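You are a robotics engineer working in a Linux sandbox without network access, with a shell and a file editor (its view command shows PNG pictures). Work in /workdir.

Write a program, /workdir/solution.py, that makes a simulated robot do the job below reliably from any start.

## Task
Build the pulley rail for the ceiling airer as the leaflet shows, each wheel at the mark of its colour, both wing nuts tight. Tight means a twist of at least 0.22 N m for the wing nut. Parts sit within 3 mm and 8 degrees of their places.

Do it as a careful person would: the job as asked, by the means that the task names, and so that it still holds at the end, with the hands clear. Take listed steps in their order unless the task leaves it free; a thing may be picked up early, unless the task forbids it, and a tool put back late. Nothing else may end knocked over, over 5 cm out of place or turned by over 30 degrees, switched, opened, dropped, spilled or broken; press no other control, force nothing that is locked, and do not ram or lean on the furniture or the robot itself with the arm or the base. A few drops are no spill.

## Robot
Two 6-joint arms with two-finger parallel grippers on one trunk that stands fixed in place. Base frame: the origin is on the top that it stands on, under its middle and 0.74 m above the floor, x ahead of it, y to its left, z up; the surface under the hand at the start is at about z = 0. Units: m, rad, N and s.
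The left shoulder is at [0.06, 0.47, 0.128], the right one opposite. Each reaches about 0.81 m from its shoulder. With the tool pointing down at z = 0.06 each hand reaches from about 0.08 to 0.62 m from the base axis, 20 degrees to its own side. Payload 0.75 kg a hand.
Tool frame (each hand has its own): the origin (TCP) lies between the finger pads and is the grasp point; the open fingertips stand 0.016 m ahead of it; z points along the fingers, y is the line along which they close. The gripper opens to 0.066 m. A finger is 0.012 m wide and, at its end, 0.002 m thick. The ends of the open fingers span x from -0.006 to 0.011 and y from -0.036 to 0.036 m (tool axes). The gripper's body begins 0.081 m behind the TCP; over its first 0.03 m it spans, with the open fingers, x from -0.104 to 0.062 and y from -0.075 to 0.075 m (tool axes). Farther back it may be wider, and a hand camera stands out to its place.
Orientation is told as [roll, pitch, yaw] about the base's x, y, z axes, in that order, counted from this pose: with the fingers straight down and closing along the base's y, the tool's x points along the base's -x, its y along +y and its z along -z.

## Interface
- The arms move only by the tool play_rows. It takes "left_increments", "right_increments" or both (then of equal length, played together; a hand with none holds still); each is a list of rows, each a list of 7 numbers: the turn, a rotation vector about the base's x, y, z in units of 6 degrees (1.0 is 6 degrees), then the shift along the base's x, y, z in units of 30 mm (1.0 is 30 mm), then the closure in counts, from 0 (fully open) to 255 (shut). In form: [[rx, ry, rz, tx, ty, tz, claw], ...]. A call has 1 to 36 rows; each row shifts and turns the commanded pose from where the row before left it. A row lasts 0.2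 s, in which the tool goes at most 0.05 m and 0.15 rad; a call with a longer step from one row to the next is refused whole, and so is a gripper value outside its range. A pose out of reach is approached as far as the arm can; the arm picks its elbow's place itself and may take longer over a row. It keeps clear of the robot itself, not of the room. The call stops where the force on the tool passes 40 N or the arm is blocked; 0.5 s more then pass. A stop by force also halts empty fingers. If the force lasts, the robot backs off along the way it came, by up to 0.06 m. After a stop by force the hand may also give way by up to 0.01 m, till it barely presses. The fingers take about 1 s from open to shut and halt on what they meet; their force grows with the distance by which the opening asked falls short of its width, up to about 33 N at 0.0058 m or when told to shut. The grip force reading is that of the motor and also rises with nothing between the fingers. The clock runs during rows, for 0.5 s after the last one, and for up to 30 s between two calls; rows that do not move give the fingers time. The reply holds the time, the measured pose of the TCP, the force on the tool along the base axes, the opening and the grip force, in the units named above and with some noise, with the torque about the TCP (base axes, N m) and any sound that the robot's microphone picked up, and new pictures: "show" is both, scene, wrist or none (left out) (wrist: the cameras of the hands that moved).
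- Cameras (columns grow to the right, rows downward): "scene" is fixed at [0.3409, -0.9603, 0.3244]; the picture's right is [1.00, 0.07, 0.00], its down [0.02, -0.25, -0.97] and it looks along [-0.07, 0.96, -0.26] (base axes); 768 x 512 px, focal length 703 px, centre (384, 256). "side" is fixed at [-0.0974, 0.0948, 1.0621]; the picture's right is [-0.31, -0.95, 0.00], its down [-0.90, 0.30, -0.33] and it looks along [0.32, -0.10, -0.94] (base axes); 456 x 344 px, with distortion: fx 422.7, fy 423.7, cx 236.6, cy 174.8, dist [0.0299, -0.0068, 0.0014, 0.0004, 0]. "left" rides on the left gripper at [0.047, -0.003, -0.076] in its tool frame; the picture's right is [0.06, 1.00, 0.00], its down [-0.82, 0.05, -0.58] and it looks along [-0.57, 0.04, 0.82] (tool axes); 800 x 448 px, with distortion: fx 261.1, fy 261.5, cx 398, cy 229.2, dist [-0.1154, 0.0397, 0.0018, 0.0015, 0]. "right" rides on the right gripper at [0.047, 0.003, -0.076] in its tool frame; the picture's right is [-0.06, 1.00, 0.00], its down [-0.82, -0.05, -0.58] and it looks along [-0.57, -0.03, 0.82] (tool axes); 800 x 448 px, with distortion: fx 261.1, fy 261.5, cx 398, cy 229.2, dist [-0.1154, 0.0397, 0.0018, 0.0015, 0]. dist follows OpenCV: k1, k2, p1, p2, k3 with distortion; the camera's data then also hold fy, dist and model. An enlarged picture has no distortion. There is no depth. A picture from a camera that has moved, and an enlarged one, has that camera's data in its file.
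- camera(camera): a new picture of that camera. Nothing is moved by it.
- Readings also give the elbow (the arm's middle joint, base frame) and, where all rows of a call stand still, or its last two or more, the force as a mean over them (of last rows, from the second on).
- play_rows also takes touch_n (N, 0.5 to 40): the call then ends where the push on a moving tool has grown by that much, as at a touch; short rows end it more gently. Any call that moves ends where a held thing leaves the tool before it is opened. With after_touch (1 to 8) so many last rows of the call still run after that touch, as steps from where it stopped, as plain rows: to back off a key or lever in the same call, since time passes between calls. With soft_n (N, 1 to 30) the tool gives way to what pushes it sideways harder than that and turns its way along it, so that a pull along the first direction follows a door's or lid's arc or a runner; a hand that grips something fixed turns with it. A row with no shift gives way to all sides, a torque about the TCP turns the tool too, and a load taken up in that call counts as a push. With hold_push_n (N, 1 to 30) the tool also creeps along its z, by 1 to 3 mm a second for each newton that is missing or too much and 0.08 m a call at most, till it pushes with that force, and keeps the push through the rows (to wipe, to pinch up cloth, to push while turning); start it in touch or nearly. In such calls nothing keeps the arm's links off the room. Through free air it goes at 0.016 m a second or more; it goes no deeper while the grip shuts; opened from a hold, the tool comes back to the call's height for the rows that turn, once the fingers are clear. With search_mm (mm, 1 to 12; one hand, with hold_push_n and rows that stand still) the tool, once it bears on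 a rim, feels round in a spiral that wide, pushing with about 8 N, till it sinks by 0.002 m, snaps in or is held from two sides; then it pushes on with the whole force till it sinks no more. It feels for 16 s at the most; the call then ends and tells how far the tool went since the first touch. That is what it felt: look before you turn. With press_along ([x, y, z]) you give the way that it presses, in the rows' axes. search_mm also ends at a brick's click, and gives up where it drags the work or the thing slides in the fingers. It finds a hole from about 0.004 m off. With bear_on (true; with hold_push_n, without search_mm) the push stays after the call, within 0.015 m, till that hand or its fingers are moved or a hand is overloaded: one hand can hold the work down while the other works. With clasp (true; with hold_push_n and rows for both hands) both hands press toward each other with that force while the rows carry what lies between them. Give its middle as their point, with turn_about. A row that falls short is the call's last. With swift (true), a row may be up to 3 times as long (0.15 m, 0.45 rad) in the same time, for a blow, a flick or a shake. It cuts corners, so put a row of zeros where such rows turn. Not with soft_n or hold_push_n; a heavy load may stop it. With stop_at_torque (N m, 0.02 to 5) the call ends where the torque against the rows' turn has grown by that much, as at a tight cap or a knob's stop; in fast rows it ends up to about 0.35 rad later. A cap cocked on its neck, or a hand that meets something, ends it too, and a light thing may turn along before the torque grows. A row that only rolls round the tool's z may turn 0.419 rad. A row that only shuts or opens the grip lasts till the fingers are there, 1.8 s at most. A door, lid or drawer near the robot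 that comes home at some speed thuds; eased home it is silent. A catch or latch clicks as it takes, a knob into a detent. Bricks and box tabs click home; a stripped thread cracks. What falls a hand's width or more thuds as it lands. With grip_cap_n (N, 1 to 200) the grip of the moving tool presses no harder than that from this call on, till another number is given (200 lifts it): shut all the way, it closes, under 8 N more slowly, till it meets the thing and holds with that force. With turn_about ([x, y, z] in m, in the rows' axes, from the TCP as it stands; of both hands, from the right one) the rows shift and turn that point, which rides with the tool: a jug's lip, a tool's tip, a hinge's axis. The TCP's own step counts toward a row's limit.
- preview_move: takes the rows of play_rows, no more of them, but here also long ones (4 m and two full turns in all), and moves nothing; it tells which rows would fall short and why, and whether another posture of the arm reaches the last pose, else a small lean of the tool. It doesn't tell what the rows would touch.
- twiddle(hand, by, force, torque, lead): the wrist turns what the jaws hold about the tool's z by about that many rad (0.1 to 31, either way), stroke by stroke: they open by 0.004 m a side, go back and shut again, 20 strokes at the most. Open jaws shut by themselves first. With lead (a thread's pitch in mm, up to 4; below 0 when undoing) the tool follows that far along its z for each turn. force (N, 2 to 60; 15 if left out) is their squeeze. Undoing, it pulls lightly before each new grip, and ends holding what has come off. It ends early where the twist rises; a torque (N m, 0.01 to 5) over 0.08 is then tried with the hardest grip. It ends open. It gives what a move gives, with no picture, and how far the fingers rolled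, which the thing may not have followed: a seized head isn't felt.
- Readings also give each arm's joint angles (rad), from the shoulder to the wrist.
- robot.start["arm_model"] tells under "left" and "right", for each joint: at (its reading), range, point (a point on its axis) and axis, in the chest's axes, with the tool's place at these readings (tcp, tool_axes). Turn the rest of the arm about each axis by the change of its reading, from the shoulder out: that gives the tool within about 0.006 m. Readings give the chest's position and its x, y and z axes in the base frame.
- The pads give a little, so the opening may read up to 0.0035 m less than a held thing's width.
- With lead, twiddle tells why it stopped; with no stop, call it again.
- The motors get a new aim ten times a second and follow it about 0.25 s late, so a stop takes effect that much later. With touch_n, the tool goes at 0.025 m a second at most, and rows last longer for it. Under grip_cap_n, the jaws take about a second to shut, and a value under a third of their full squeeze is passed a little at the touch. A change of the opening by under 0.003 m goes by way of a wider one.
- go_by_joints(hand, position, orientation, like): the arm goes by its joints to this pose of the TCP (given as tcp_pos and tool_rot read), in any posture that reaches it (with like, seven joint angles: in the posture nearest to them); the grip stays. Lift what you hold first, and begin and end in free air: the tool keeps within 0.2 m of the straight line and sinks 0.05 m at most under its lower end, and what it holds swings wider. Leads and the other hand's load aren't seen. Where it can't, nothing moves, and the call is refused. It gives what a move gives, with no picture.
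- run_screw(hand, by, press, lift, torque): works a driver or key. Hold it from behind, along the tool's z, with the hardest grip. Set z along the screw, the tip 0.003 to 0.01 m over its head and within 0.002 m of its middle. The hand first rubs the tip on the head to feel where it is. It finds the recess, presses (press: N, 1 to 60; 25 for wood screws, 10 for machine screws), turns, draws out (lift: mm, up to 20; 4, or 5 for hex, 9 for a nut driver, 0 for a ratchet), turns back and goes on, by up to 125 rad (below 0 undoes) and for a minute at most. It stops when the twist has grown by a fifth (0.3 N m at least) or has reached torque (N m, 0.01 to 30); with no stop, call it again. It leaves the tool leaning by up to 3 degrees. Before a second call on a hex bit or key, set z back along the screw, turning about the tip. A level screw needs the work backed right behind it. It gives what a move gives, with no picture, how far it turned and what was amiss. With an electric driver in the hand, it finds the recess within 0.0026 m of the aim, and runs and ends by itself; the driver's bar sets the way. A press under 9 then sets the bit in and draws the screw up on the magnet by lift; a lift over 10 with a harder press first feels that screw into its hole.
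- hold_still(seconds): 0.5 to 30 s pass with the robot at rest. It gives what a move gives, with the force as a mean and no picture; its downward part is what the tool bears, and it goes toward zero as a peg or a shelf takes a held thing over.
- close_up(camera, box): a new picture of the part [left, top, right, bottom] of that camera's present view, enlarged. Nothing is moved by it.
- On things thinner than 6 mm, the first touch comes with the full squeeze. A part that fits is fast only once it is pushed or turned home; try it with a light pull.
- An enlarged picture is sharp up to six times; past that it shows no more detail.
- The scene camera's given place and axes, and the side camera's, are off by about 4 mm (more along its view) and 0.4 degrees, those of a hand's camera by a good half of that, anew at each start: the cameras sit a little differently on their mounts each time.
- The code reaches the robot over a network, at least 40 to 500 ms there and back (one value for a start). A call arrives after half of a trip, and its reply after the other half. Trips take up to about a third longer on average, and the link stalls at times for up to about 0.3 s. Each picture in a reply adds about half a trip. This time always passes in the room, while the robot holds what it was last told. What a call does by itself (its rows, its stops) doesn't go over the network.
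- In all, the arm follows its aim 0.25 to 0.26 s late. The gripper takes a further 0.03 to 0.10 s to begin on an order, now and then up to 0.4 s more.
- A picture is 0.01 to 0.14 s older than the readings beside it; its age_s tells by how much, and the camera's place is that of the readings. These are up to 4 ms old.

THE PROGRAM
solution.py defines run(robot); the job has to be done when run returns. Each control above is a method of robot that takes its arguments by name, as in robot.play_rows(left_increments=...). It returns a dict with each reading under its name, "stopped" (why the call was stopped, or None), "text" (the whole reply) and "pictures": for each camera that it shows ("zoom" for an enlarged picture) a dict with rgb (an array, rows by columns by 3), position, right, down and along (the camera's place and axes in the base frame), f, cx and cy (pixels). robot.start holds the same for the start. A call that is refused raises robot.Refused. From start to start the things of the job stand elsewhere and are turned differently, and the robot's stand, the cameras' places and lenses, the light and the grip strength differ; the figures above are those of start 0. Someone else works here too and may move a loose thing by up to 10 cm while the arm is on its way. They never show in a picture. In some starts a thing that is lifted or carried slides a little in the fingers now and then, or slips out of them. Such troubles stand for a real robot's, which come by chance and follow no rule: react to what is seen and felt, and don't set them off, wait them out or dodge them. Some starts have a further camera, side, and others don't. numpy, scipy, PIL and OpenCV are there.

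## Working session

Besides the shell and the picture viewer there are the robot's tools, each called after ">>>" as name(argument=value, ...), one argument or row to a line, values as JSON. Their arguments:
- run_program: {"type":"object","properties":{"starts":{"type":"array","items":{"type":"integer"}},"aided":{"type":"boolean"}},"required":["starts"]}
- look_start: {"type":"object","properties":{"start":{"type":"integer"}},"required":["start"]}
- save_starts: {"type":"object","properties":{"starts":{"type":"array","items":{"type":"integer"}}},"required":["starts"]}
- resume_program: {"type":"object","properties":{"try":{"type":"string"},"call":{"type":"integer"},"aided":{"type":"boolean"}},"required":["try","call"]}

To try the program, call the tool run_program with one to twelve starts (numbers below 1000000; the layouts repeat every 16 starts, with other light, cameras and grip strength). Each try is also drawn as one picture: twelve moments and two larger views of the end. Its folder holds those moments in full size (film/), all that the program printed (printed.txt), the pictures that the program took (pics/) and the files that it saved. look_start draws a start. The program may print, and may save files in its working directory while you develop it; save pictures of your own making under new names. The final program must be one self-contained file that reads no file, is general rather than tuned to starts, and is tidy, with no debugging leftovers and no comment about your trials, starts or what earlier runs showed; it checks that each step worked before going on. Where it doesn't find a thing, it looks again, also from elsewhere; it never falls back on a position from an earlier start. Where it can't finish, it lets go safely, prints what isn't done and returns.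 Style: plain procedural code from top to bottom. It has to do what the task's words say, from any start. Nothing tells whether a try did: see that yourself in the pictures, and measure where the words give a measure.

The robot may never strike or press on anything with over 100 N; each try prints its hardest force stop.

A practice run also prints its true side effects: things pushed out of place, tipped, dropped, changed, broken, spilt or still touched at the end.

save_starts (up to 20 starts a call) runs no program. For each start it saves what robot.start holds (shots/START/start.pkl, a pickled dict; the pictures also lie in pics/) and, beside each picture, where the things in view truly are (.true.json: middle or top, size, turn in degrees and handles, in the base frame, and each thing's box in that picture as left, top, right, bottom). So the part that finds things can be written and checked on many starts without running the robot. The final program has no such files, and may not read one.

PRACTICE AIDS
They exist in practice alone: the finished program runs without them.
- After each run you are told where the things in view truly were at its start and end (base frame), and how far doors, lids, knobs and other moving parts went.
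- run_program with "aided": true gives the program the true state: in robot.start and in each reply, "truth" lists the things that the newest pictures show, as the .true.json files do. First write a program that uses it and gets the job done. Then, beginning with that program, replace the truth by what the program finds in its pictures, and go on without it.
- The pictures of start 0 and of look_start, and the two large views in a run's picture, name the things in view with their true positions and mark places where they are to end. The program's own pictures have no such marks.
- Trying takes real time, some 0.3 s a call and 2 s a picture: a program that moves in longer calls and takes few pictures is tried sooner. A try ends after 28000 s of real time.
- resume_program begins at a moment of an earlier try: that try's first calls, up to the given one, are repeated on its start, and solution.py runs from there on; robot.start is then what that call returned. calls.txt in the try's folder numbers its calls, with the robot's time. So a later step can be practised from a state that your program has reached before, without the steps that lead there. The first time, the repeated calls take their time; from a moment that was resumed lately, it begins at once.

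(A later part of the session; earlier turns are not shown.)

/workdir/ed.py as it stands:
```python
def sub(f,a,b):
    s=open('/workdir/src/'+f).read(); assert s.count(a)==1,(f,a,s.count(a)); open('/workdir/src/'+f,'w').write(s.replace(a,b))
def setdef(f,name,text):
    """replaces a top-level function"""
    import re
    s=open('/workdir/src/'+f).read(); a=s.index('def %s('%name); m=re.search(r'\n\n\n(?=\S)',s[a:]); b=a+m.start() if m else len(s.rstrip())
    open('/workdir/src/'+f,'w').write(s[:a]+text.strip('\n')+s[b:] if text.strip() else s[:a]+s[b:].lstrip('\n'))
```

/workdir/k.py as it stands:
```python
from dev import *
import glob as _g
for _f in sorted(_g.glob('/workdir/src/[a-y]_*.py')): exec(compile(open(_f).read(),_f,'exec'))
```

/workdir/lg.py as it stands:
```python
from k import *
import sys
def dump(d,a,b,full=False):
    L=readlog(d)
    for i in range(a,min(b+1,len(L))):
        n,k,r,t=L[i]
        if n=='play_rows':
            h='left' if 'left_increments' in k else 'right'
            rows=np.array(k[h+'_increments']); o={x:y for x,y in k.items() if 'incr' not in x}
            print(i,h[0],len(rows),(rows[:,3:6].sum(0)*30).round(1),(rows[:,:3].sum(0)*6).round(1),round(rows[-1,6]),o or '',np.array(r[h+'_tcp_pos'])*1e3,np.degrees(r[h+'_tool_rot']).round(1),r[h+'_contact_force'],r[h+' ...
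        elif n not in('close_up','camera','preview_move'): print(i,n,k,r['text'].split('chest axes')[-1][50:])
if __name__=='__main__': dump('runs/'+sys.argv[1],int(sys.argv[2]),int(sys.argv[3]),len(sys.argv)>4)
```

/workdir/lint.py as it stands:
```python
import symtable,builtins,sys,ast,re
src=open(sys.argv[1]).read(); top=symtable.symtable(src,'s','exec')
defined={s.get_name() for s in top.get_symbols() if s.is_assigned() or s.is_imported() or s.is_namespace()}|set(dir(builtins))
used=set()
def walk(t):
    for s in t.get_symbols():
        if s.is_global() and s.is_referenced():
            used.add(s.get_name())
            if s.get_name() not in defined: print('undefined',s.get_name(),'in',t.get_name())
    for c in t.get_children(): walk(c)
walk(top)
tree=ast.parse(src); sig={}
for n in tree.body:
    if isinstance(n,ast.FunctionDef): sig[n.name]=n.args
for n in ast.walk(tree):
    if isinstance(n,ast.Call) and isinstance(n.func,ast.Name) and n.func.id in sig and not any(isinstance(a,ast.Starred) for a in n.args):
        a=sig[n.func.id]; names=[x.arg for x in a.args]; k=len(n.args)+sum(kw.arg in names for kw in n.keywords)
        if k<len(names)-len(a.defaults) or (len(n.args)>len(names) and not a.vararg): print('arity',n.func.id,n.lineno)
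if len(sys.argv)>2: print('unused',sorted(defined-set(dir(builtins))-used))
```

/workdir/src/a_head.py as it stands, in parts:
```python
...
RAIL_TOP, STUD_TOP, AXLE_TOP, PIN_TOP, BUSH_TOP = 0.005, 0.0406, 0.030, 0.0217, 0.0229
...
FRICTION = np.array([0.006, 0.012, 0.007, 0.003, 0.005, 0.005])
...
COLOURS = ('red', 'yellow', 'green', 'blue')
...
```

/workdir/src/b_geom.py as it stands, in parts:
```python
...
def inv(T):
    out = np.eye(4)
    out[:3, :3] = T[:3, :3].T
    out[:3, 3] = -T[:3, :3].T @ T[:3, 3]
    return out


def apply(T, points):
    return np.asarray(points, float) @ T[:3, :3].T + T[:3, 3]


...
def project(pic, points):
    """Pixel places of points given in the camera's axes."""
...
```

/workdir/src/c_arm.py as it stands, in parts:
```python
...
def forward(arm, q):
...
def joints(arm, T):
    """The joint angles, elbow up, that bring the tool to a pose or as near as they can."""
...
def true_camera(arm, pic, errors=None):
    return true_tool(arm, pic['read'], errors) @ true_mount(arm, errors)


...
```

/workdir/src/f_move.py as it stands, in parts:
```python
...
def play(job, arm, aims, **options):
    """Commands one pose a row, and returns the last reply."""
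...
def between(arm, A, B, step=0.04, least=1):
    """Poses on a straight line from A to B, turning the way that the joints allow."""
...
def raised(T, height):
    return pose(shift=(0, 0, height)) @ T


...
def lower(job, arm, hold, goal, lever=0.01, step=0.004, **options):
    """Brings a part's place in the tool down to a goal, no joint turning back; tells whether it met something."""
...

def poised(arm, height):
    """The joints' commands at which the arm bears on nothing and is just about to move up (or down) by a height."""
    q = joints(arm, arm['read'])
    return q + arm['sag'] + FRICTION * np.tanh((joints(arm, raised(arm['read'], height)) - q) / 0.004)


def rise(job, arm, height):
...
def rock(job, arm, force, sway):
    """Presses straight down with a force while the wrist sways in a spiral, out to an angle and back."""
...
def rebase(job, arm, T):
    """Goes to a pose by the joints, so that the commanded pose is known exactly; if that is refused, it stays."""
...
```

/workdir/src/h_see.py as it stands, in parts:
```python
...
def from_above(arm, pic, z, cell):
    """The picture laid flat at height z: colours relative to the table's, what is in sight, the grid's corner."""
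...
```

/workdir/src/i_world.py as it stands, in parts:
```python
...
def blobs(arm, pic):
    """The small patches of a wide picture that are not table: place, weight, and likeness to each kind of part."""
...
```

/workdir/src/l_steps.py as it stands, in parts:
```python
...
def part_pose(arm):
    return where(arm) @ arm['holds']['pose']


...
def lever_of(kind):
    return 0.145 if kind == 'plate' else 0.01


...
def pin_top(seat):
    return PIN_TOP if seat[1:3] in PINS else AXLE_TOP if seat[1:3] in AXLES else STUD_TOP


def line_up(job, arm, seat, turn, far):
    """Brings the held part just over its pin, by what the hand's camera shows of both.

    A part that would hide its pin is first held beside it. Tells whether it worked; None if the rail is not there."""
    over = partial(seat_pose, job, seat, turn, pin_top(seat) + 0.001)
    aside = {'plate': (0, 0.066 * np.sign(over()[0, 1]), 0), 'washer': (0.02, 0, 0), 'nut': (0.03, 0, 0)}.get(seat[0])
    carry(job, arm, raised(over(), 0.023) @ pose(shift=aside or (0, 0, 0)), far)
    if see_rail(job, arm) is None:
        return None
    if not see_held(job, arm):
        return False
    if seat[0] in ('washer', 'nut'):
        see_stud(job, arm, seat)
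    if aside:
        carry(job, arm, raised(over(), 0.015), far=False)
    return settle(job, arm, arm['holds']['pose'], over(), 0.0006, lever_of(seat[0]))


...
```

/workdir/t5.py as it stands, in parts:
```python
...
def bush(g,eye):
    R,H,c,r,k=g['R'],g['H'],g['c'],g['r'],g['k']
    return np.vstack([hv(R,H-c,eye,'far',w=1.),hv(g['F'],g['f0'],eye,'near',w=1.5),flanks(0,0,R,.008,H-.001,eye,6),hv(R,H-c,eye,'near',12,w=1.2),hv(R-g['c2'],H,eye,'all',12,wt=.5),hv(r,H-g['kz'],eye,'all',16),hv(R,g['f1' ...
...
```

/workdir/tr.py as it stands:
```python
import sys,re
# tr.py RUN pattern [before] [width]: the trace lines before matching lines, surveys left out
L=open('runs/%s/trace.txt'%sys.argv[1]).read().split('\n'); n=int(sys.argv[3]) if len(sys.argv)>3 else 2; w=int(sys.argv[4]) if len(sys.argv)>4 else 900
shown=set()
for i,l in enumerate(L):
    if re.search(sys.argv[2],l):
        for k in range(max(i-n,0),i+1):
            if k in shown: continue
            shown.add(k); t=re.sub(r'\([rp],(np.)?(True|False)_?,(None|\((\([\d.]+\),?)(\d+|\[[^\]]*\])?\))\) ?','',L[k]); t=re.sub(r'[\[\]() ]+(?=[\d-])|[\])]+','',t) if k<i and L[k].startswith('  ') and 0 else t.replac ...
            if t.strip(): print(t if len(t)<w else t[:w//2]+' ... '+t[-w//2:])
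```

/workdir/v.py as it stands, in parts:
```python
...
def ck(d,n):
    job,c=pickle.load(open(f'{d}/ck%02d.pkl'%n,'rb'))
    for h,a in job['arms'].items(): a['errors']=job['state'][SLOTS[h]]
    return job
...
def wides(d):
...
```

>>> resume_program(
  try="029_start22",
  call=216,
)

```text
start 22: the program ran to its end; ended at 624 s after 145 calls; force stops 0; side effects: airer bush1 is still touched; picture: runs/031_start22/film.png
truly, at the start (base frame, m): steel pulley rail middle [0.311, -0.006, 0.02], turned -89.0 degrees; white guide roller middle [0.173, -0.014, 0.009], turned 145.0 degrees; white guide roller middle [0.417, -0.347, 0.009], turned -169.0 degrees; white guide roller middle [0.246, -0.007, 0.009], turned 143.0 degrees; brass bush middle [0.152, -0.064, 0.009], turned -12.0 degrees; red pulley wheel middle [0.341, 0.219, 0.007], turned -99.0 degrees; brass bush middle [0.404, 0.241, 0.009], turned -72.0 degrees; yellow pulley wheel middle [0.188, 0.17, 0.007], turned 121.0 degrees; brass bush middle [0.4, 0.378, 0.009], turned 130.0 degrees; green pulley wheel middle [0.348, 0.301, 0.007], turned -112.0 degrees; brass bush middle [0.067, 0.21, 0.009], turned 74.0 degrees; blue pulley wheel middle [0.229, 0.324, 0.007], turned 32.0 degrees; teal cover plate middle [0.451, -0.004, 0.014], turned -85.0 degrees; black spacer middle [0.161, -0.115, 0.009], turned 6.0 degrees; orange fibre washer middle [0.471, -0.221, 0.016], turned -85.0 degrees; black spacer middle [0.09, -0.159, 0.009], turned 63.0 degrees
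truly, at the end (base frame, m): steel pulley rail middle [0.296, 0.021, 0.02], turned -88.0 degrees; white guide roller middle [0.316, 0.021, 0.014], turned 146.0 degrees; white guide roller middle [0.318, -0.043, 0.014], turned -123.0 degrees; white guide roller middle [0.314, 0.085, 0.014], turned 160.0 degrees; brass bush middle [0.152, -0.064, 0.009], turned -12.0 degrees; red pulley wheel middle [0.341, 0.219, 0.007], turned -99.0 degrees; brass bush middle [0.293, 0.053, 0.051], turned -119.0 degrees; yellow pulley wheel middle [0.188, 0.17, 0.007], turned 121.0 degrees; brass bush middle [0.291, 0.116, 0.014], turned 116.0 degrees; green pulley wheel middle [0.348, 0.301, 0.007], turned -112.0 degrees; brass bush middle [0.067, 0.21, 0.009], turned 74.0 degrees; blue pulley wheel middle [0.229, 0.324, 0.007], turned 32.0 degrees; teal cover plate middle [0.451, -0.004, 0.014], turned -85.0 degrees; black spacer middle [0.29, 0.165, 0.014], turned 20.0 degrees; orange fibre washer middle [0.471, -0.221, 0.016], turned -85.0 degrees; black spacer middle [0.299, -0.125, 0.014], turned 20.0 degrees
[1.4 0. ] [304.1  -6.8] [ 1.4 -0.4 -0.5] | [-0.4  1.2 -7.5] 1.3 up [-0.2  1.5 10. ]
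[-1.   0.9] [303.8  -5.8] [-0.7  0.5 -2.7] | [ -2.    3.  -10.7] 2.1 up [-2.3  3.2  9.1]
[ 0.1 -1.4] [302.   -3.3] [-0.1 -0.6 -1.3] | [-0.6  0.3 -6.8] 2.2 up [-0.5  0.9 10.4]
[0.9 1.1] [301.4  -2.7] [ 0.   0.3 -2.7] | [-0.9  2.9 -8.4] 1.4 up [-1.2  3.6 10.7]
[-1.4 -0.2] [ 3.006e+02 -2.000e-01] [-0.1 -0.2 -5.2] up [-0.   0.6 10. ]
[ 1.2 -0.8] [ 3.004e+02 -3.000e-01] [ 0.9 -1.2 -0.3] | [-0.4  1.2 -5.2] 1.1 up [-0.2  0.7 11.1]
[-0.4  1.4] [299.4   1.3] [-0.1  1.  -1.7] | [-0.2  1.2 -4.7] 2.9 up [ 0.4  0.3 10.6]
[-0.6 -1.2] [298.6   3. ] [ 0.3 -3.2  0.2] | [ 0.3 -2.9 -0. ] 7.5 | [-1.5  1.8 -9.9] 0.9 up [-1.5  2.   9.8]
[1.3 0.5] [297.2   4.4] [ 0.6  0.1 -1.8] | [-0.8  1.7 -7.3] 0.4 up [-0.6  1.8 11.8]
[-1.3  0.5] [296.4   6.1] [-0.2  0.5 -3.5] | [-0.9  2.2 -7.7] 2.8 up [-1.4  3.3 10.4]
[ 0.6 -1.3] [295.3   8.4] [ 1.8 -3.  -0. ] | [ 1.9 -3.2 -0.1] 9.0 | [ -2.1   3.4 -11.7] 2.4 up [-2.8  4.8  9.9]
[0.4 1.3] [292.6  13.3] [ 0.1 -0.1 -2. ] | [-0.6  1.  -7.9] 2.3 up [-1.3  2.2  9.8]
[-1.2 -0.7] [291.2  15.9] [-0.  -0.2 -2. ] | [-1.1  2.  -6.9] 2.1 up [-1.3  2.5 12.7]
[ 1.4 -0.3] [289.9  18. ] [ 1.1 -1.1 -1.2] | [-1.5  2.4 -6.8] 1.1 up [-1.8  2.7 12.2]
```

```bash
cd /workdir && python3 - <<'E'
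from ed import *
setdef('f_move.py','poised','''
def poised(arm, height):
    """The joints' commands at which the arm bears on nothing and is just about to move up (or down) by a height."""
    q = joints(arm, arm['read'])
    return q + arm['sag'] + FRICTION * np.tanh((joints(arm, raised(arm['read'], height)) - q) / 0.004)
''')
setdef('f_move.py','rise','''
def rise(job, arm, height, step=0.01):
    """Goes straight up, or down for a height below 0."""
    start = forward(arm, poised(arm, 0.02 * np.sign(height)))
    play(job, arm, between(arm, arm['aim'], start) + between(arm, start, raised(start, height), step))
    if arm['unsure'] and height > 0:
        rebase(job, arm, arm['aim'])
''')
setdef('l_steps.py','push_on','''
def rock_down(job, arm, level):
    """Eases a part that has stuck on down, till it is below a level; tells whether it got there."""
    for force, sway in ((4, 0), (5, 0.012), (7, 0.022)):
        job['trace'].append(('z', ((part_pose(arm) - job['goal'])[:3, 3] * 1e3).round(1)))  #D
        if part_pose(arm)[2, 3] < level:
            break
        rock(job, arm, force, sway)
    return part_pose(arm)[2, 3] < level


def push_on(job, arm, seat, turn):
    """Slides the held part down its pin; tells whether it got to its seat.

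    A wheel has to find its bush. A washer is let go early, as the fingertips stand out below it."""
    over, hold, lever = partial(seat_pose, job, seat, turn), arm['holds']['pose'], lever_of(seat[0])
    rim, end = pin_top(seat), seat[3] + 0.005 * (seat[0] == 'washer')
    job['goal'] = over()  #D
    if seat[0] in COLOURS:
        rim = BUSH_TOP
        lower(job, arm, hold, over(rim + 0.002), step=0.002)
    lower(job, arm, hold, over(rim - 0.005), lever, step=0.0015)
    if not rock_down(job, arm, rim - 0.004):
        return False
    if part_pose(arm)[2, 3] > end:
        rise(job, arm, end - 0.002 - part_pose(arm)[2, 3], 0.003)
    return rock_down(job, arm, end + 0.003) and np.linalg.norm((part_pose(arm) - over())[:2, 3]) < 0.007
''')
sub('l_steps.py',"over(), 0.0006, lever_of(seat[0]))","over(), 0.0008, lever_of(seat[0]))")
E
python3 tr.py 029_start16 'not gripped' 2 700; python3 lg.py 029_start16 40 50 | cut -c1-150; grep -n "calibrated" -A3 runs/029_start22/trace.txt | tail -2 | cut -c1-700;  python3 tr.py 029_start22 'no washer' 0 700; grep -A2 "no washer" runs/029_start22/trace.txt | tail -1 | cut -c1-600
```

```text
[39] spacer [ 0.211 -0.074] left 0.17 285 0.34 
    (see,(0.84),-0.6,0.5,-0.6,-0. ,-0.6) 1.3/3/0.8 2.1/0/0.9 2.2/1/1.1 2.3/2/0.6 | 1.4/5/0.4 0.9/5/0.3 (at,-0.1,-0.9,1.1) (gap,0.0)
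[52] Setback: the spacer was not gripped
40 l 23 [ -14.8 -491.9 -137.4] [ -5.6  -7.6 -73.5] 100  [205.9 -77.7  59.5] [ -1.9 -10.  -72.8] [-0.1, -1.5, 1.9] 0.06 40.2 
42 l 5 [  4.9  -3.  -14.8] [-1.3 -0.4 -0.1] 124 {'touch_n': 8} [211.5 -79.7  40.2] [ -2.  -10.6 -73.1] [0.7, -3.9, 0.3] 0.08 33.8 
43 l 4 [-0.6 -1.   0.2] [-0.3  0.1 -0.3] 124 {'touch_n': 8} [211.5 -78.8  38. ] [ -2.  -10.5 -73.1] [-0.3, 1.7, 0.1] 0.0 33.8 
44 l 4 [-0.6 -1.8  0.4] [-0.5  0.1 -0.4] 124 {'touch_n': 8} [209.1 -79.9  38.9] [ -2.7 -10.6 -73.6] [-2.3, 6.6, -0.3] 0.03 33.8 
45 l 4 [ 2.  -0.7 -0.3] [-0.4 -0.2 -0.4] 124 {'touch_n': 8} [212.2 -82.3  39.9] [ -2.4 -11.4 -73.8] [-1.4, 3.4, 1.3] 0.08 33.8 
46 l 10 [-4.2  2.6  6.7] [1.1 0.2 1.4] 124  [207.3 -81.7  51.1] [ -2.2 -11.1 -72.5] [0.1, -0.3, 2.3] 0.0 33.8 
47 l 4 [ 3.4  1.2 -6.3] [-0.2 -0.3 -0.6] 124 {'touch_n': 8} [211.6 -79.4  43.2] [ -2.1 -11.  -73.3] [-0.3, -0.9, 1.8] 0.04 33.8 
48 l 4 [-0.6 -1.1 -1.9] [-0.4  0.1 -0.3] 124 {'touch_n': 8} [211.5 -79.9  42.8] [ -2.2 -11.2 -73.3] [-0.6, 1.0, 2.9] 0.03 33.8 
49 l 6 [ -0.4  -0.8 -18. ] [-0.2  0.1 -0.2] 124 {'touch_n': 7} [210.9 -81.1  26. ] [ -2.4 -11.8 -73.5] [-0.4, -1.5, 1.2] 0.04 33.8 
50 l 1 [0. 0. 0.] [0. 0. 0.] 255  [210.9 -80.   23.3] [ -2.4 -11.4 -73.5] [-1.2, 3.4, 1.1] -0.04 0.0 
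6-[37] ('red', 'yellow', 'green', 'blue') [('bush', 0.4), ('spacer', 0.44), ('nut', 0.49), ('blue', 0.78), ('yellow', 0.7), ('roller', 0.13), ('roller', 0.13), ('bush', 0.37), ('spacer', 0.68), ('roller', 0.31), ('roller', 0.46), ('nut', 0.38), ('roller', 0.31), ('green', 0.78), ('bush', 0.61), ('red', 0.75), ('bush', 0.53), ('plate', 1.0)]
7-    
[490] Setback: no washer was found
[510] [('nut', array([ 0.367, -0.287]), 0.52), ('roller', array([ 0.467, -0.316]), 0.09), ('nut', array([ 0.357, -0.398]), 0.46), ('roller', array([ 0.398, -0.134]), 0.35), ('washer', array([ 0.465, -0.222]), 0.1), ('washer', array([ 0.47 , -0.278]), 0.12)]
```

```bash
cd /workdir && for d in runs/026* runs/029*; do echo -n "${d:5} "; grep -m1 "'red'" $d/trace.txt | grep -o "('[a-z]*', [0-9.]*)" | tr -d "()'," | sort -k1,1 -k2,2nr | awk '{a[$1]=a[$1]" "$2} END{for(k in a) if (k=="washer"||k=="roller"||k=="nut"||k=="bush"||k=="spacer") printf "%s%s; ",substr(k,1,3),a[k]; print ""}'; done; python3 - <<'E'
from v import *
d='runs/029_start22'; job=ck(d,0); P=[p for p in wides(d) if p['call']<38 and p['hand']=='right']
ims=[]
for p in P:
    arm=job['arms']['right']; tone,sight,corner=from_above(arm,p,0.01,0.0015)
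    i,j=((np.array([0.472,-0.245])-corner)/0.0015).astype(int)
    if i>30 and j>40 and i+30<len(sight) and j+40<len(sight) and sight[i,j]:
        t=tone[i-30:i+30,j-40:j+40]; a=np.array([0.471,-0.221]); ii,jj=((a-corner)/0.0015).astype(int)
        print(p['call'],tone[ii-5:ii+5,jj-5:jj+5,1].max().round(2),[(b[0].round(3),round(b[2]['washer'],2)) for b in blobs(arm,p) if 'washer' in b[2]])
        uv=project(p,apply(inv(true_camera(arm,p)),(0.472,-0.245,0.01))).astype(int)
        c=cv2.copyMakeBorder(p['rgb'],80,80,80,80,0)[uv[1]+20:uv[1]+140,uv[0]:uv[0]+160,::-1]
        ims.append(np.vstack([cv2.resize(c,(320,240)),cv2.resize(cv2.cvtColor(np.clip(t[...,1]*400+60,0,255).astype(np.uint8),cv2.COLOR_GRAY2BGR),(320,240),interpolation=0)]))
cv2.imwrite('tmp/a.png',np.hstack(ims[:5]))
E
```

```text
026_start10 spa 0.7 0.5; was 0.44 0.39; nut 0.42 0.35; bus 0.59 0.43 0.37 0.3; rol 0.7 0.69 0.62; 
026_start11 spa 0.58 0.52; was 0.44 0.36; nut 0.58 0.39; bus 0.67 0.61 0.54 0.43; rol 0.65 0.46 0.45; 
026_start12 spa 0.65 0.48; was 0.5 0.45 0.09; nut 0.5 0.4; bus 0.58 0.5 0.34 0.25; rol 0.61 0.57 0.54 0.1; 
026_start13 spa 0.59 0.39; was 0.44 0.41; nut 0.46 0.43; bus 0.63 0.51 0.38 0.31; rol 0.54 0.51 0.47; 
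026_start8 spa 0.66 0.47; was 0.47 0.4; nut 0.36 0.34; bus 0.61 0.55 0.36 0.34; rol 0.64 0.56 0.43; 
026_start9 spa 0.72 0.65; was 0.41 0.33; nut 0.46 0.25; bus 0.56 0.54 0.46 0.36; rol 0.58 0.58 0.53; 
029_start14 spa 0.73 0.53; was 0.44 0.44; nut 0.57 0.56; bus 0.65 0.59 0.47 0.4; rol 0.69 0.62 0.57; 
029_start15 spa 0.61 0.45; was 0.44 0.42; nut 0.36 0.26; bus 0.61 0.6 0.5 0.5; rol 0.59 0.57 0.54; 
029_start16 spa 0.42 0.33; was 0.47 0.41; nut 0.38 0.36; bus 0.55 0.5 0.39 0.26; rol 0.56 0.52 0.44; 
029_start18 spa 0.55 0.46; was 0.29 0.26; nut 0.58 0.5; bus 0.69 0.6 0.53 0.36; rol 0.57 0.55 0.41; 
029_start19 spa 0.65 0.61; was 0.41 0.41; nut 0.6 0.39; bus 0.65 0.47 0.34 0.31; rol 0.54 0.53 0.45; 
029_start20 spa 0.62 0.61; was 0.49 0.4; nut 0.55 0.53; bus 0.49 0.43 0.3 0.18; rol 0.67 0.51 0.5; 
029_start21 spa 0.63 0.43; was 0.31 0.16; nut 0.63 0.6; bus 0.59 0.54 0.44 0.44; rol 0.71 0.66 0.48; 
029_start22 spa 0.68 0.44; nut 0.49 0.38; bus 0.61 0.53 0.4 0.37; rol 0.46 0.31 0.31 0.13 0.13; 
029_start23 spa 0.49 0.43; was 0.36 0.23; nut 0.52 0.48; bus 0.6 0.57 0.41 0.33; rol 0.65 0.56 0.51; 
029_start24 spa 0.64 0.38; was 0.29 0.26; nut 0.43 0.38; bus 0.62 0.52 0.35 0.21; rol 0.6 0.59 0.52; 
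029_start27 spa 0.65 0.51; was 0.51 0.47; nut 0.42 0.42; bus 0.69 0.56 0.47 0.38; rol 0.58 0.54 0.52; 
029_start28 spa 0.63 0.52; was 0.29 0.27; nut 0.61 0.56; bus 0.5 0.47 0.27 0.19; rol 0.72 0.68 0.66; 
25 0.42 []
26 0.55 [(array([ 0.468, -0.224]), np.float64(0.1))]
28 0.51 [(array([ 0.472, -0.278]), np.float64(0.16))]
31 0.38 []
32 0.38 [(array([ 0.468, -0.273]), np.float64(0.04))]
33 0.41 []
34 0.4 []
35 0.43 []
36 0.43 []
```

View /workdir/tmp/a.png

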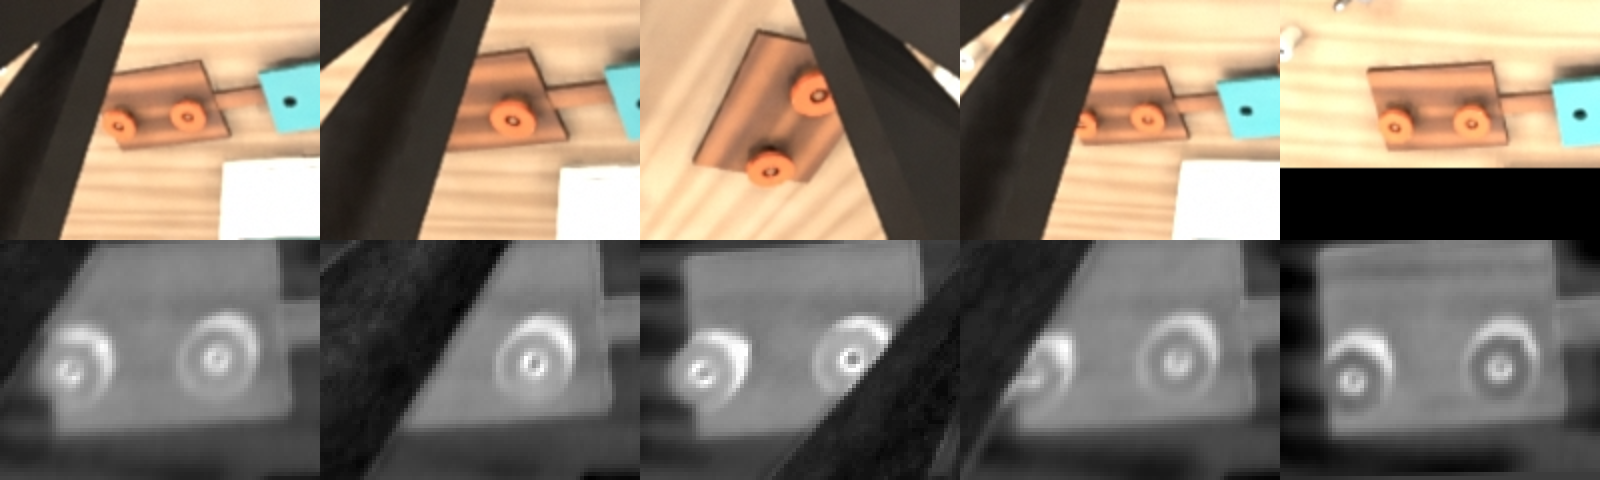

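```bash
cd /workdir && ls && wc -l src/*.py && cat build.sh && cat src/a_head.py src/b_geom.py src/c_arm.py
```

```text
__pycache__
ba.py
base.py
build.sh
dev.py
ed.py
exp.py
exp_survey.py
fit0.py
ins.py
jl.py
k.py
lay.py
lg.py
lint.py
matplotlib_free.py
mont.py
pics
rec.py
runs
shots
solution.py
src
st.py
start0
t1.py
t10.py
t11.py
t12.py
t13.py
t14.py
t15.py
t16.py
t17.py
t18.py
t2.py
t20.py
t21.py
t22.py
t23.py
t24.py
t25.py
t26.py
t27.py
t3.py
t30.py
t31.py
t32.py
t33.py
t34.py
t35.py
t4.py
t40.py
t41.py
t5.py
t6.py
t7.py
t8.py
t9.py
tmp
tr.py
v.py
x1.py
x2.py
x3.py
x4.py
x5.py
x6.py
x7.py
x8.py
   68 src/a_head.py
   77 src/b_geom.py
   78 src/c_arm.py
  152 src/d_fit.py
  113 src/e_shapes.py
  175 src/f_move.py
   92 src/g_calib.py
  119 src/h_see.py
  116 src/i_world.py
  219 src/j_plan.py
  201 src/k_look.py
  190 src/l_steps.py
   95 src/m_nuts.py
  118 src/z_run.py
 1813 total
#!/bin/bash
cd /workdir
cat src/[a-y]_*.py rec.py src/z_run.py $1 > solution.py
python3 -m py_compile solution.py
python3 lint.py solution.py
"""Builds the pulley rail of the ceiling airer."""
import re
from functools import partial
from itertools import permutations

import cv2
import numpy as np
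from scipy.optimize import nnls
from scipy.spatial.transform import Rotation

cv2.setNumThreads(1)

# The rail's own frame: x along it, the marks on the -y side, origin on the table amid the axles.
RAIL_TOP, STUD_TOP, AXLE_TOP, PIN_TOP, BUSH_TOP = 0.005, 0.0406, 0.030, 0.0217, 0.0229
STUDS = [(-0.145, 0.0), (0.145, 0.0)]
AXLES = [(-0.096, 0.0), (-0.032, 0.0), (0.032, 0.0), (0.096, 0.0)]
PINS = [(-0.064, 0.022), (0.0, 0.022), (0.064, 0.022)]
PLATE_THICK, PLATE_HOLE = 0.004, 0.0047
PARTS = {
    'spacer': dict(radius=0.00997, height=0.018, bore=0.0044, chamfer=0.0008),
    'roller': dict(radius=0.00674, height=0.017, bore=0.00275, chamfer=0.0008),
    'bush': dict(radius=0.00696, height=0.0179, bore=0.00426),
    'wheel': dict(radius=0.022, height=0.014, bore=0.0073, chamfer=0.0008),
    'washer': dict(radius=0.012, height=0.004, bore=0.00435, chamfer=0.00055),
    'nut': dict(radius=0.0195, height=0.020, bore=0.00454),
    'plate': dict(radius=0.026, height=0.004, bore=0.0047),
}
HUB_RADIUS, HUB_HEIGHT = 0.0083, 0.0103
WING = np.array([(6.56, 10.3), (11.05, 19.0), (16.75, 20.0), (18.3, 18.45), (19.45, 13.2), (8.8, 0)]) / 1000
FAINT_EDGE = 0.12
UPPER_ARM, ARM_BEND, FOREARM, HAND = 0.30594, 0.1974, 0.300, 0.1998
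TURN_UNIT, SHIFT_UNIT, FULL_GAP = np.radians(6), 0.03, 0.066
# For each joint: how far friction lets it trail, and how far before its goal it is stopped for the last approach.
FRICTION = np.array([0.006, 0.012, 0.007, 0.003, 0.005, 0.005])
SHORT_OF = np.array([0.006, 0, 0, 0, 0, 0.012])
STIFFNESS = np.array([45, 220, 170, 70, 40, 10])
# A fingertip in the tool's frame, y counted from its pad: near corner, outer corner, a point up its back,
# far corner, a point up its far edge.
FINGER = np.array([[8.6, 0, 14.4], [8.6, 1.6, 14.4], [11.04, 7.43, 1.66], [-0.9, -0.25, 13.4], [-16.6, 4.16, -31.8]]) / 1000
PLATE_REST, PLATE_SEAT, WASHER_SEAT, NUT_SEAT = 0.012, 0.023, 0.027, 0.031
COLOURS = ('red', 'yellow', 'green', 'blue')
# How a thing shows from above, as mean and spread: width, length (mm, less what a slanting view adds),
# fill of its box, brightness, redness, yellowness.
LOOKS = {
    'red': ((48, 3), (47, 4), (0.79, 0.06), (-0.3, 0.3), (0.58, 0.25), (-0.09, 0.1)),
    'yellow': ((48, 3), (47, 4), (0.79, 0.06), (-0.05, 0.3), (-0.02, 0.08), (0.58, 0.28)),
    'green': ((48, 3), (47, 4), (0.79, 0.06), (-0.3, 0.3), (-0.62, 0.22), (0.27, 0.18)),
    'blue': ((48, 3), (47, 4), (0.79, 0.06), (-0.15, 0.3), (-0.35, 0.16), (-0.52, 0.2)),
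    'bush': ((22, 3), (22, 5), (0.75, 0.07), (-0.5, 0.4), (0.11, 0.1), (0.5, 0.22)),
    'roller': ((13.5, 2.5), (11, 6), (0.77, 0.1), (0.15, 0.3), (-0.09, 0.04), (-0.11, 0.05)),
    'spacer': ((21, 2), (22, 4), (0.8, 0.05), (-0.82, 0.2), (-0.09, 0.04), (-0.13, 0.04)),
    'nut': ((19, 4.5), (32, 7), (0.6, 0.07), (-0.35, 0.2), (-0.08, 0.04), (-0.1, 0.04)),
    'washer': ((24.5, 2.5), (20, 5), (0.72, 0.1), (-0.1, 0.25), (0.41, 0.1), (0.14, 0.08)),
}
MAP_CORNER, MAP_CELL, MAP_SIZE = np.array([-0.1, -0.8]), 0.005, (180, 300)
PAD = np.array([0.0035, 0, 0.009])
GRIP_HEIGHT = {'spacer': 0.012, 'roller': 0.0115, 'bush': 0.012, 'wheel': 0.0085, 'washer': 0.0058, 'nut': 0.0072,
               'plate': 0.0035}
GRIP_WIDTH = {'spacer': 0.020, 'roller': 0.0135, 'bush': 0.014, 'wheel': 0.044, 'washer': 0.024, 'nut': 0.0166,
              'plate': 0.052}
TILTS = (0, 0.17, 0.33, 0.46, 0.6, 0.75, -0.17, -0.33)
TRAVEL_HEIGHT, PEG_HEIGHT = 0.085, 0.014
# The twist asked for is counted beyond the wrist's friction, with a margin over the 0.22 N m that the task names.
ROLL_END, NUT_CLEAR, TIGHT_TWIST = 2.7, 0.052, 0.33


class Setback(Exception):
    """A step that did not work."""

# ---------------------------------------------------------------- poses and cameras

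def pose(turn=(0, 0, 0), shift=(0, 0, 0)):
    T = np.eye(4)
    T[:3, :3] = Rotation.from_rotvec(np.asarray(turn, float)).as_matrix()
    T[:3, 3] = shift
    return T


def inv(T):
    out = np.eye(4)
    out[:3, :3] = T[:3, :3].T
    out[:3, 3] = -T[:3, :3].T @ T[:3, 3]
    return out


def apply(T, points):
    return np.asarray(points, float) @ T[:3, :3].T + T[:3, 3]


def rotvec(T):
    return Rotation.from_matrix(T[:3, :3]).as_rotvec()


def step_between(A, B):
    """Turn and shift, in A's axes, that lead from pose A to pose B."""
    D = inv(A) @ B
    return np.r_[rotvec(D), D[:3, 3]]


def stepped(T, x):
    return T @ pose(x[:3], x[3:6])


def wrap(angle, period=2 * np.pi):
    return (angle + period / 2) % period - period / 2


def yaw_of(T):
    return np.arctan2(T[1, 0], T[0, 0])


def camera_pose(pic):
    u, _, v = np.linalg.svd(np.array([pic['right'], pic['down'], pic['along']], float).T)
    T = pose(shift=pic['position'])
    T[:3, :3] = u @ v
    return T


def distort(pic, x, y):
    k1, k2, p1, p2, k3 = pic['dist']
    r = x * x + y * y
    s = 1 + r * (k1 + r * (k2 + r * k3))
    return x * s + 2 * p1 * x * y + p2 * (r + 2 * x * x), y * s + p1 * (r + 2 * y * y) + 2 * p2 * x * y


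def project(pic, points):
    """Pixel places of points given in the camera's axes."""
    z = np.maximum(points[..., 2], 1e-3)
    x, y = np.clip(points[..., 0] / z, -4, 4), np.clip(points[..., 1] / z, -4, 4)
    if 'dist' in pic:
        x, y = distort(pic, x, y)
    return np.stack([pic['f'] * x + pic['cx'] - 0.5, pic.get('fy', pic['f']) * y + pic['cy'] - 0.5], -1)


def rays(pic, pixels):
    """Directions, in the camera's axes, that pixels look along."""
    pixels = np.asarray(pixels, float)
    xd = (pixels[..., 0] + 0.5 - pic['cx']) / pic['f']
    yd = (pixels[..., 1] + 0.5 - pic['cy']) / pic.get('fy', pic['f'])
    x, y = xd, yd
    if 'dist' in pic:
        for _ in range(25):
            u, v = distort(pic, x, y)
            x, y = x + 0.6 * (xd - u), y + 0.6 * (yd - v)
    return np.stack([x, y, np.ones_like(x)], -1)

# ---------------------------------------------------------------- the arms' geometry
# Joint angles are counted alike for both arms: waist, shoulder, elbow, forearm roll, wrist, tool roll.

def tool_pose(reading, hand):
    T = pose(shift=reading[hand + '_tcp_pos'])
    T[:3, :3] = Rotation.from_euler('xyz', reading[hand + '_tool_rot']).as_matrix() @ np.diag([-1.0, 1.0, -1.0])
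    return T


def about(axis, angle):
    c, s = np.cos(angle), np.sin(angle)
    i, j = (axis + 1) % 3, (axis + 2) % 3
    T = np.eye(4)
    T[i, i], T[i, j], T[j, i], T[j, j] = c, -s, s, c
    return T


def hand_pose(place, yaw, tilt=0.0):
    """The tool pointing down at a place; a tilt above 0 points it ahead, the way the camera looks."""
    T = about(2, yaw) @ about(1, np.pi - tilt)
    T[:3, 3] = place
    return T


def forward(arm, q):
    T = about(2, q[0]) @ about(1, q[1])
    elbow = arm['shoulder'] + T[:3, :3] @ (UPPER_ARM * np.array([np.sin(ARM_BEND), 0, np.cos(ARM_BEND)]))
    T = T @ about(1, q[2])
    wrist = elbow + FOREARM * T[:3, 2]
    T = T @ about(2, q[3]) @ about(1, q[4]) @ about(2, q[5])
    T[:3, 3] = wrist + HAND * T[:3, 2]
    return T


def joints(arm, T):
    """The joint angles, elbow up, that bring the tool to a pose or as near as they can."""
    w = T[:3, 3] - HAND * T[:3, 2] - arm['shoulder']
    waist, lean = np.arctan2(w[1], w[0]), np.arctan2(np.hypot(w[0], w[1]), w[2])
    d = min(np.linalg.norm(w), UPPER_ARM + FOREARM - 1e-6)
    upper = lean - np.arccos((UPPER_ARM ** 2 + d * d - FOREARM ** 2) / (2 * UPPER_ARM * d))
    fore = lean + np.arccos((FOREARM ** 2 + d * d - UPPER_ARM ** 2) / (2 * FOREARM * d))
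    M = (about(2, waist) @ about(1, fore))[:3, :3].T @ T[:3, :3]
    return np.array([waist, upper - ARM_BEND, fore - upper + ARM_BEND, np.arctan2(M[1, 2], M[0, 2]),
                     np.arccos(np.clip(M[2, 2], -1, 1)), np.arctan2(M[2, 1], -M[2, 0])])


# An arm's errors: six joint offsets, the shift of its base, the turn and the shift of its camera on the tool.

def true_tool(arm, read, errors=None):
    errors = arm['errors'] if errors is None else errors
    return pose(shift=errors[6:9]) @ forward(arm, joints(arm, read) + errors[:6])


def as_read(arm, T):
    """What the readings show when the tool truly stands at T."""
    return forward(arm, joints(arm, pose(shift=-arm['errors'][6:9]) @ T) - arm['errors'][:6])


def true_mount(arm, errors=None):
    errors = arm['errors'] if errors is None else errors
    return pose(errors[9:12], errors[12:15]) @ arm['mount']


def true_camera(arm, pic, errors=None):
    return true_tool(arm, pic['read'], errors) @ true_mount(arm, errors)


def where(arm):
    return true_tool(arm, arm['read'])


def make_arm(start, hand):
    read = tool_pose(start, hand)
    return dict(hand=hand, side=1 if hand == 'left' else -1, read=read, aim=read, sag=np.zeros(6), claw=0.0,
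                gap=start[hand + '_finger_gap'], errors=np.zeros(15), holds=None, unsure=False,
                shoulder=np.add(start['chest position'], start['arm_model'][hand]['point'][1]),
                lens=start['pictures'][hand], mount=inv(read) @ camera_pose(start['pictures'][hand]))
```

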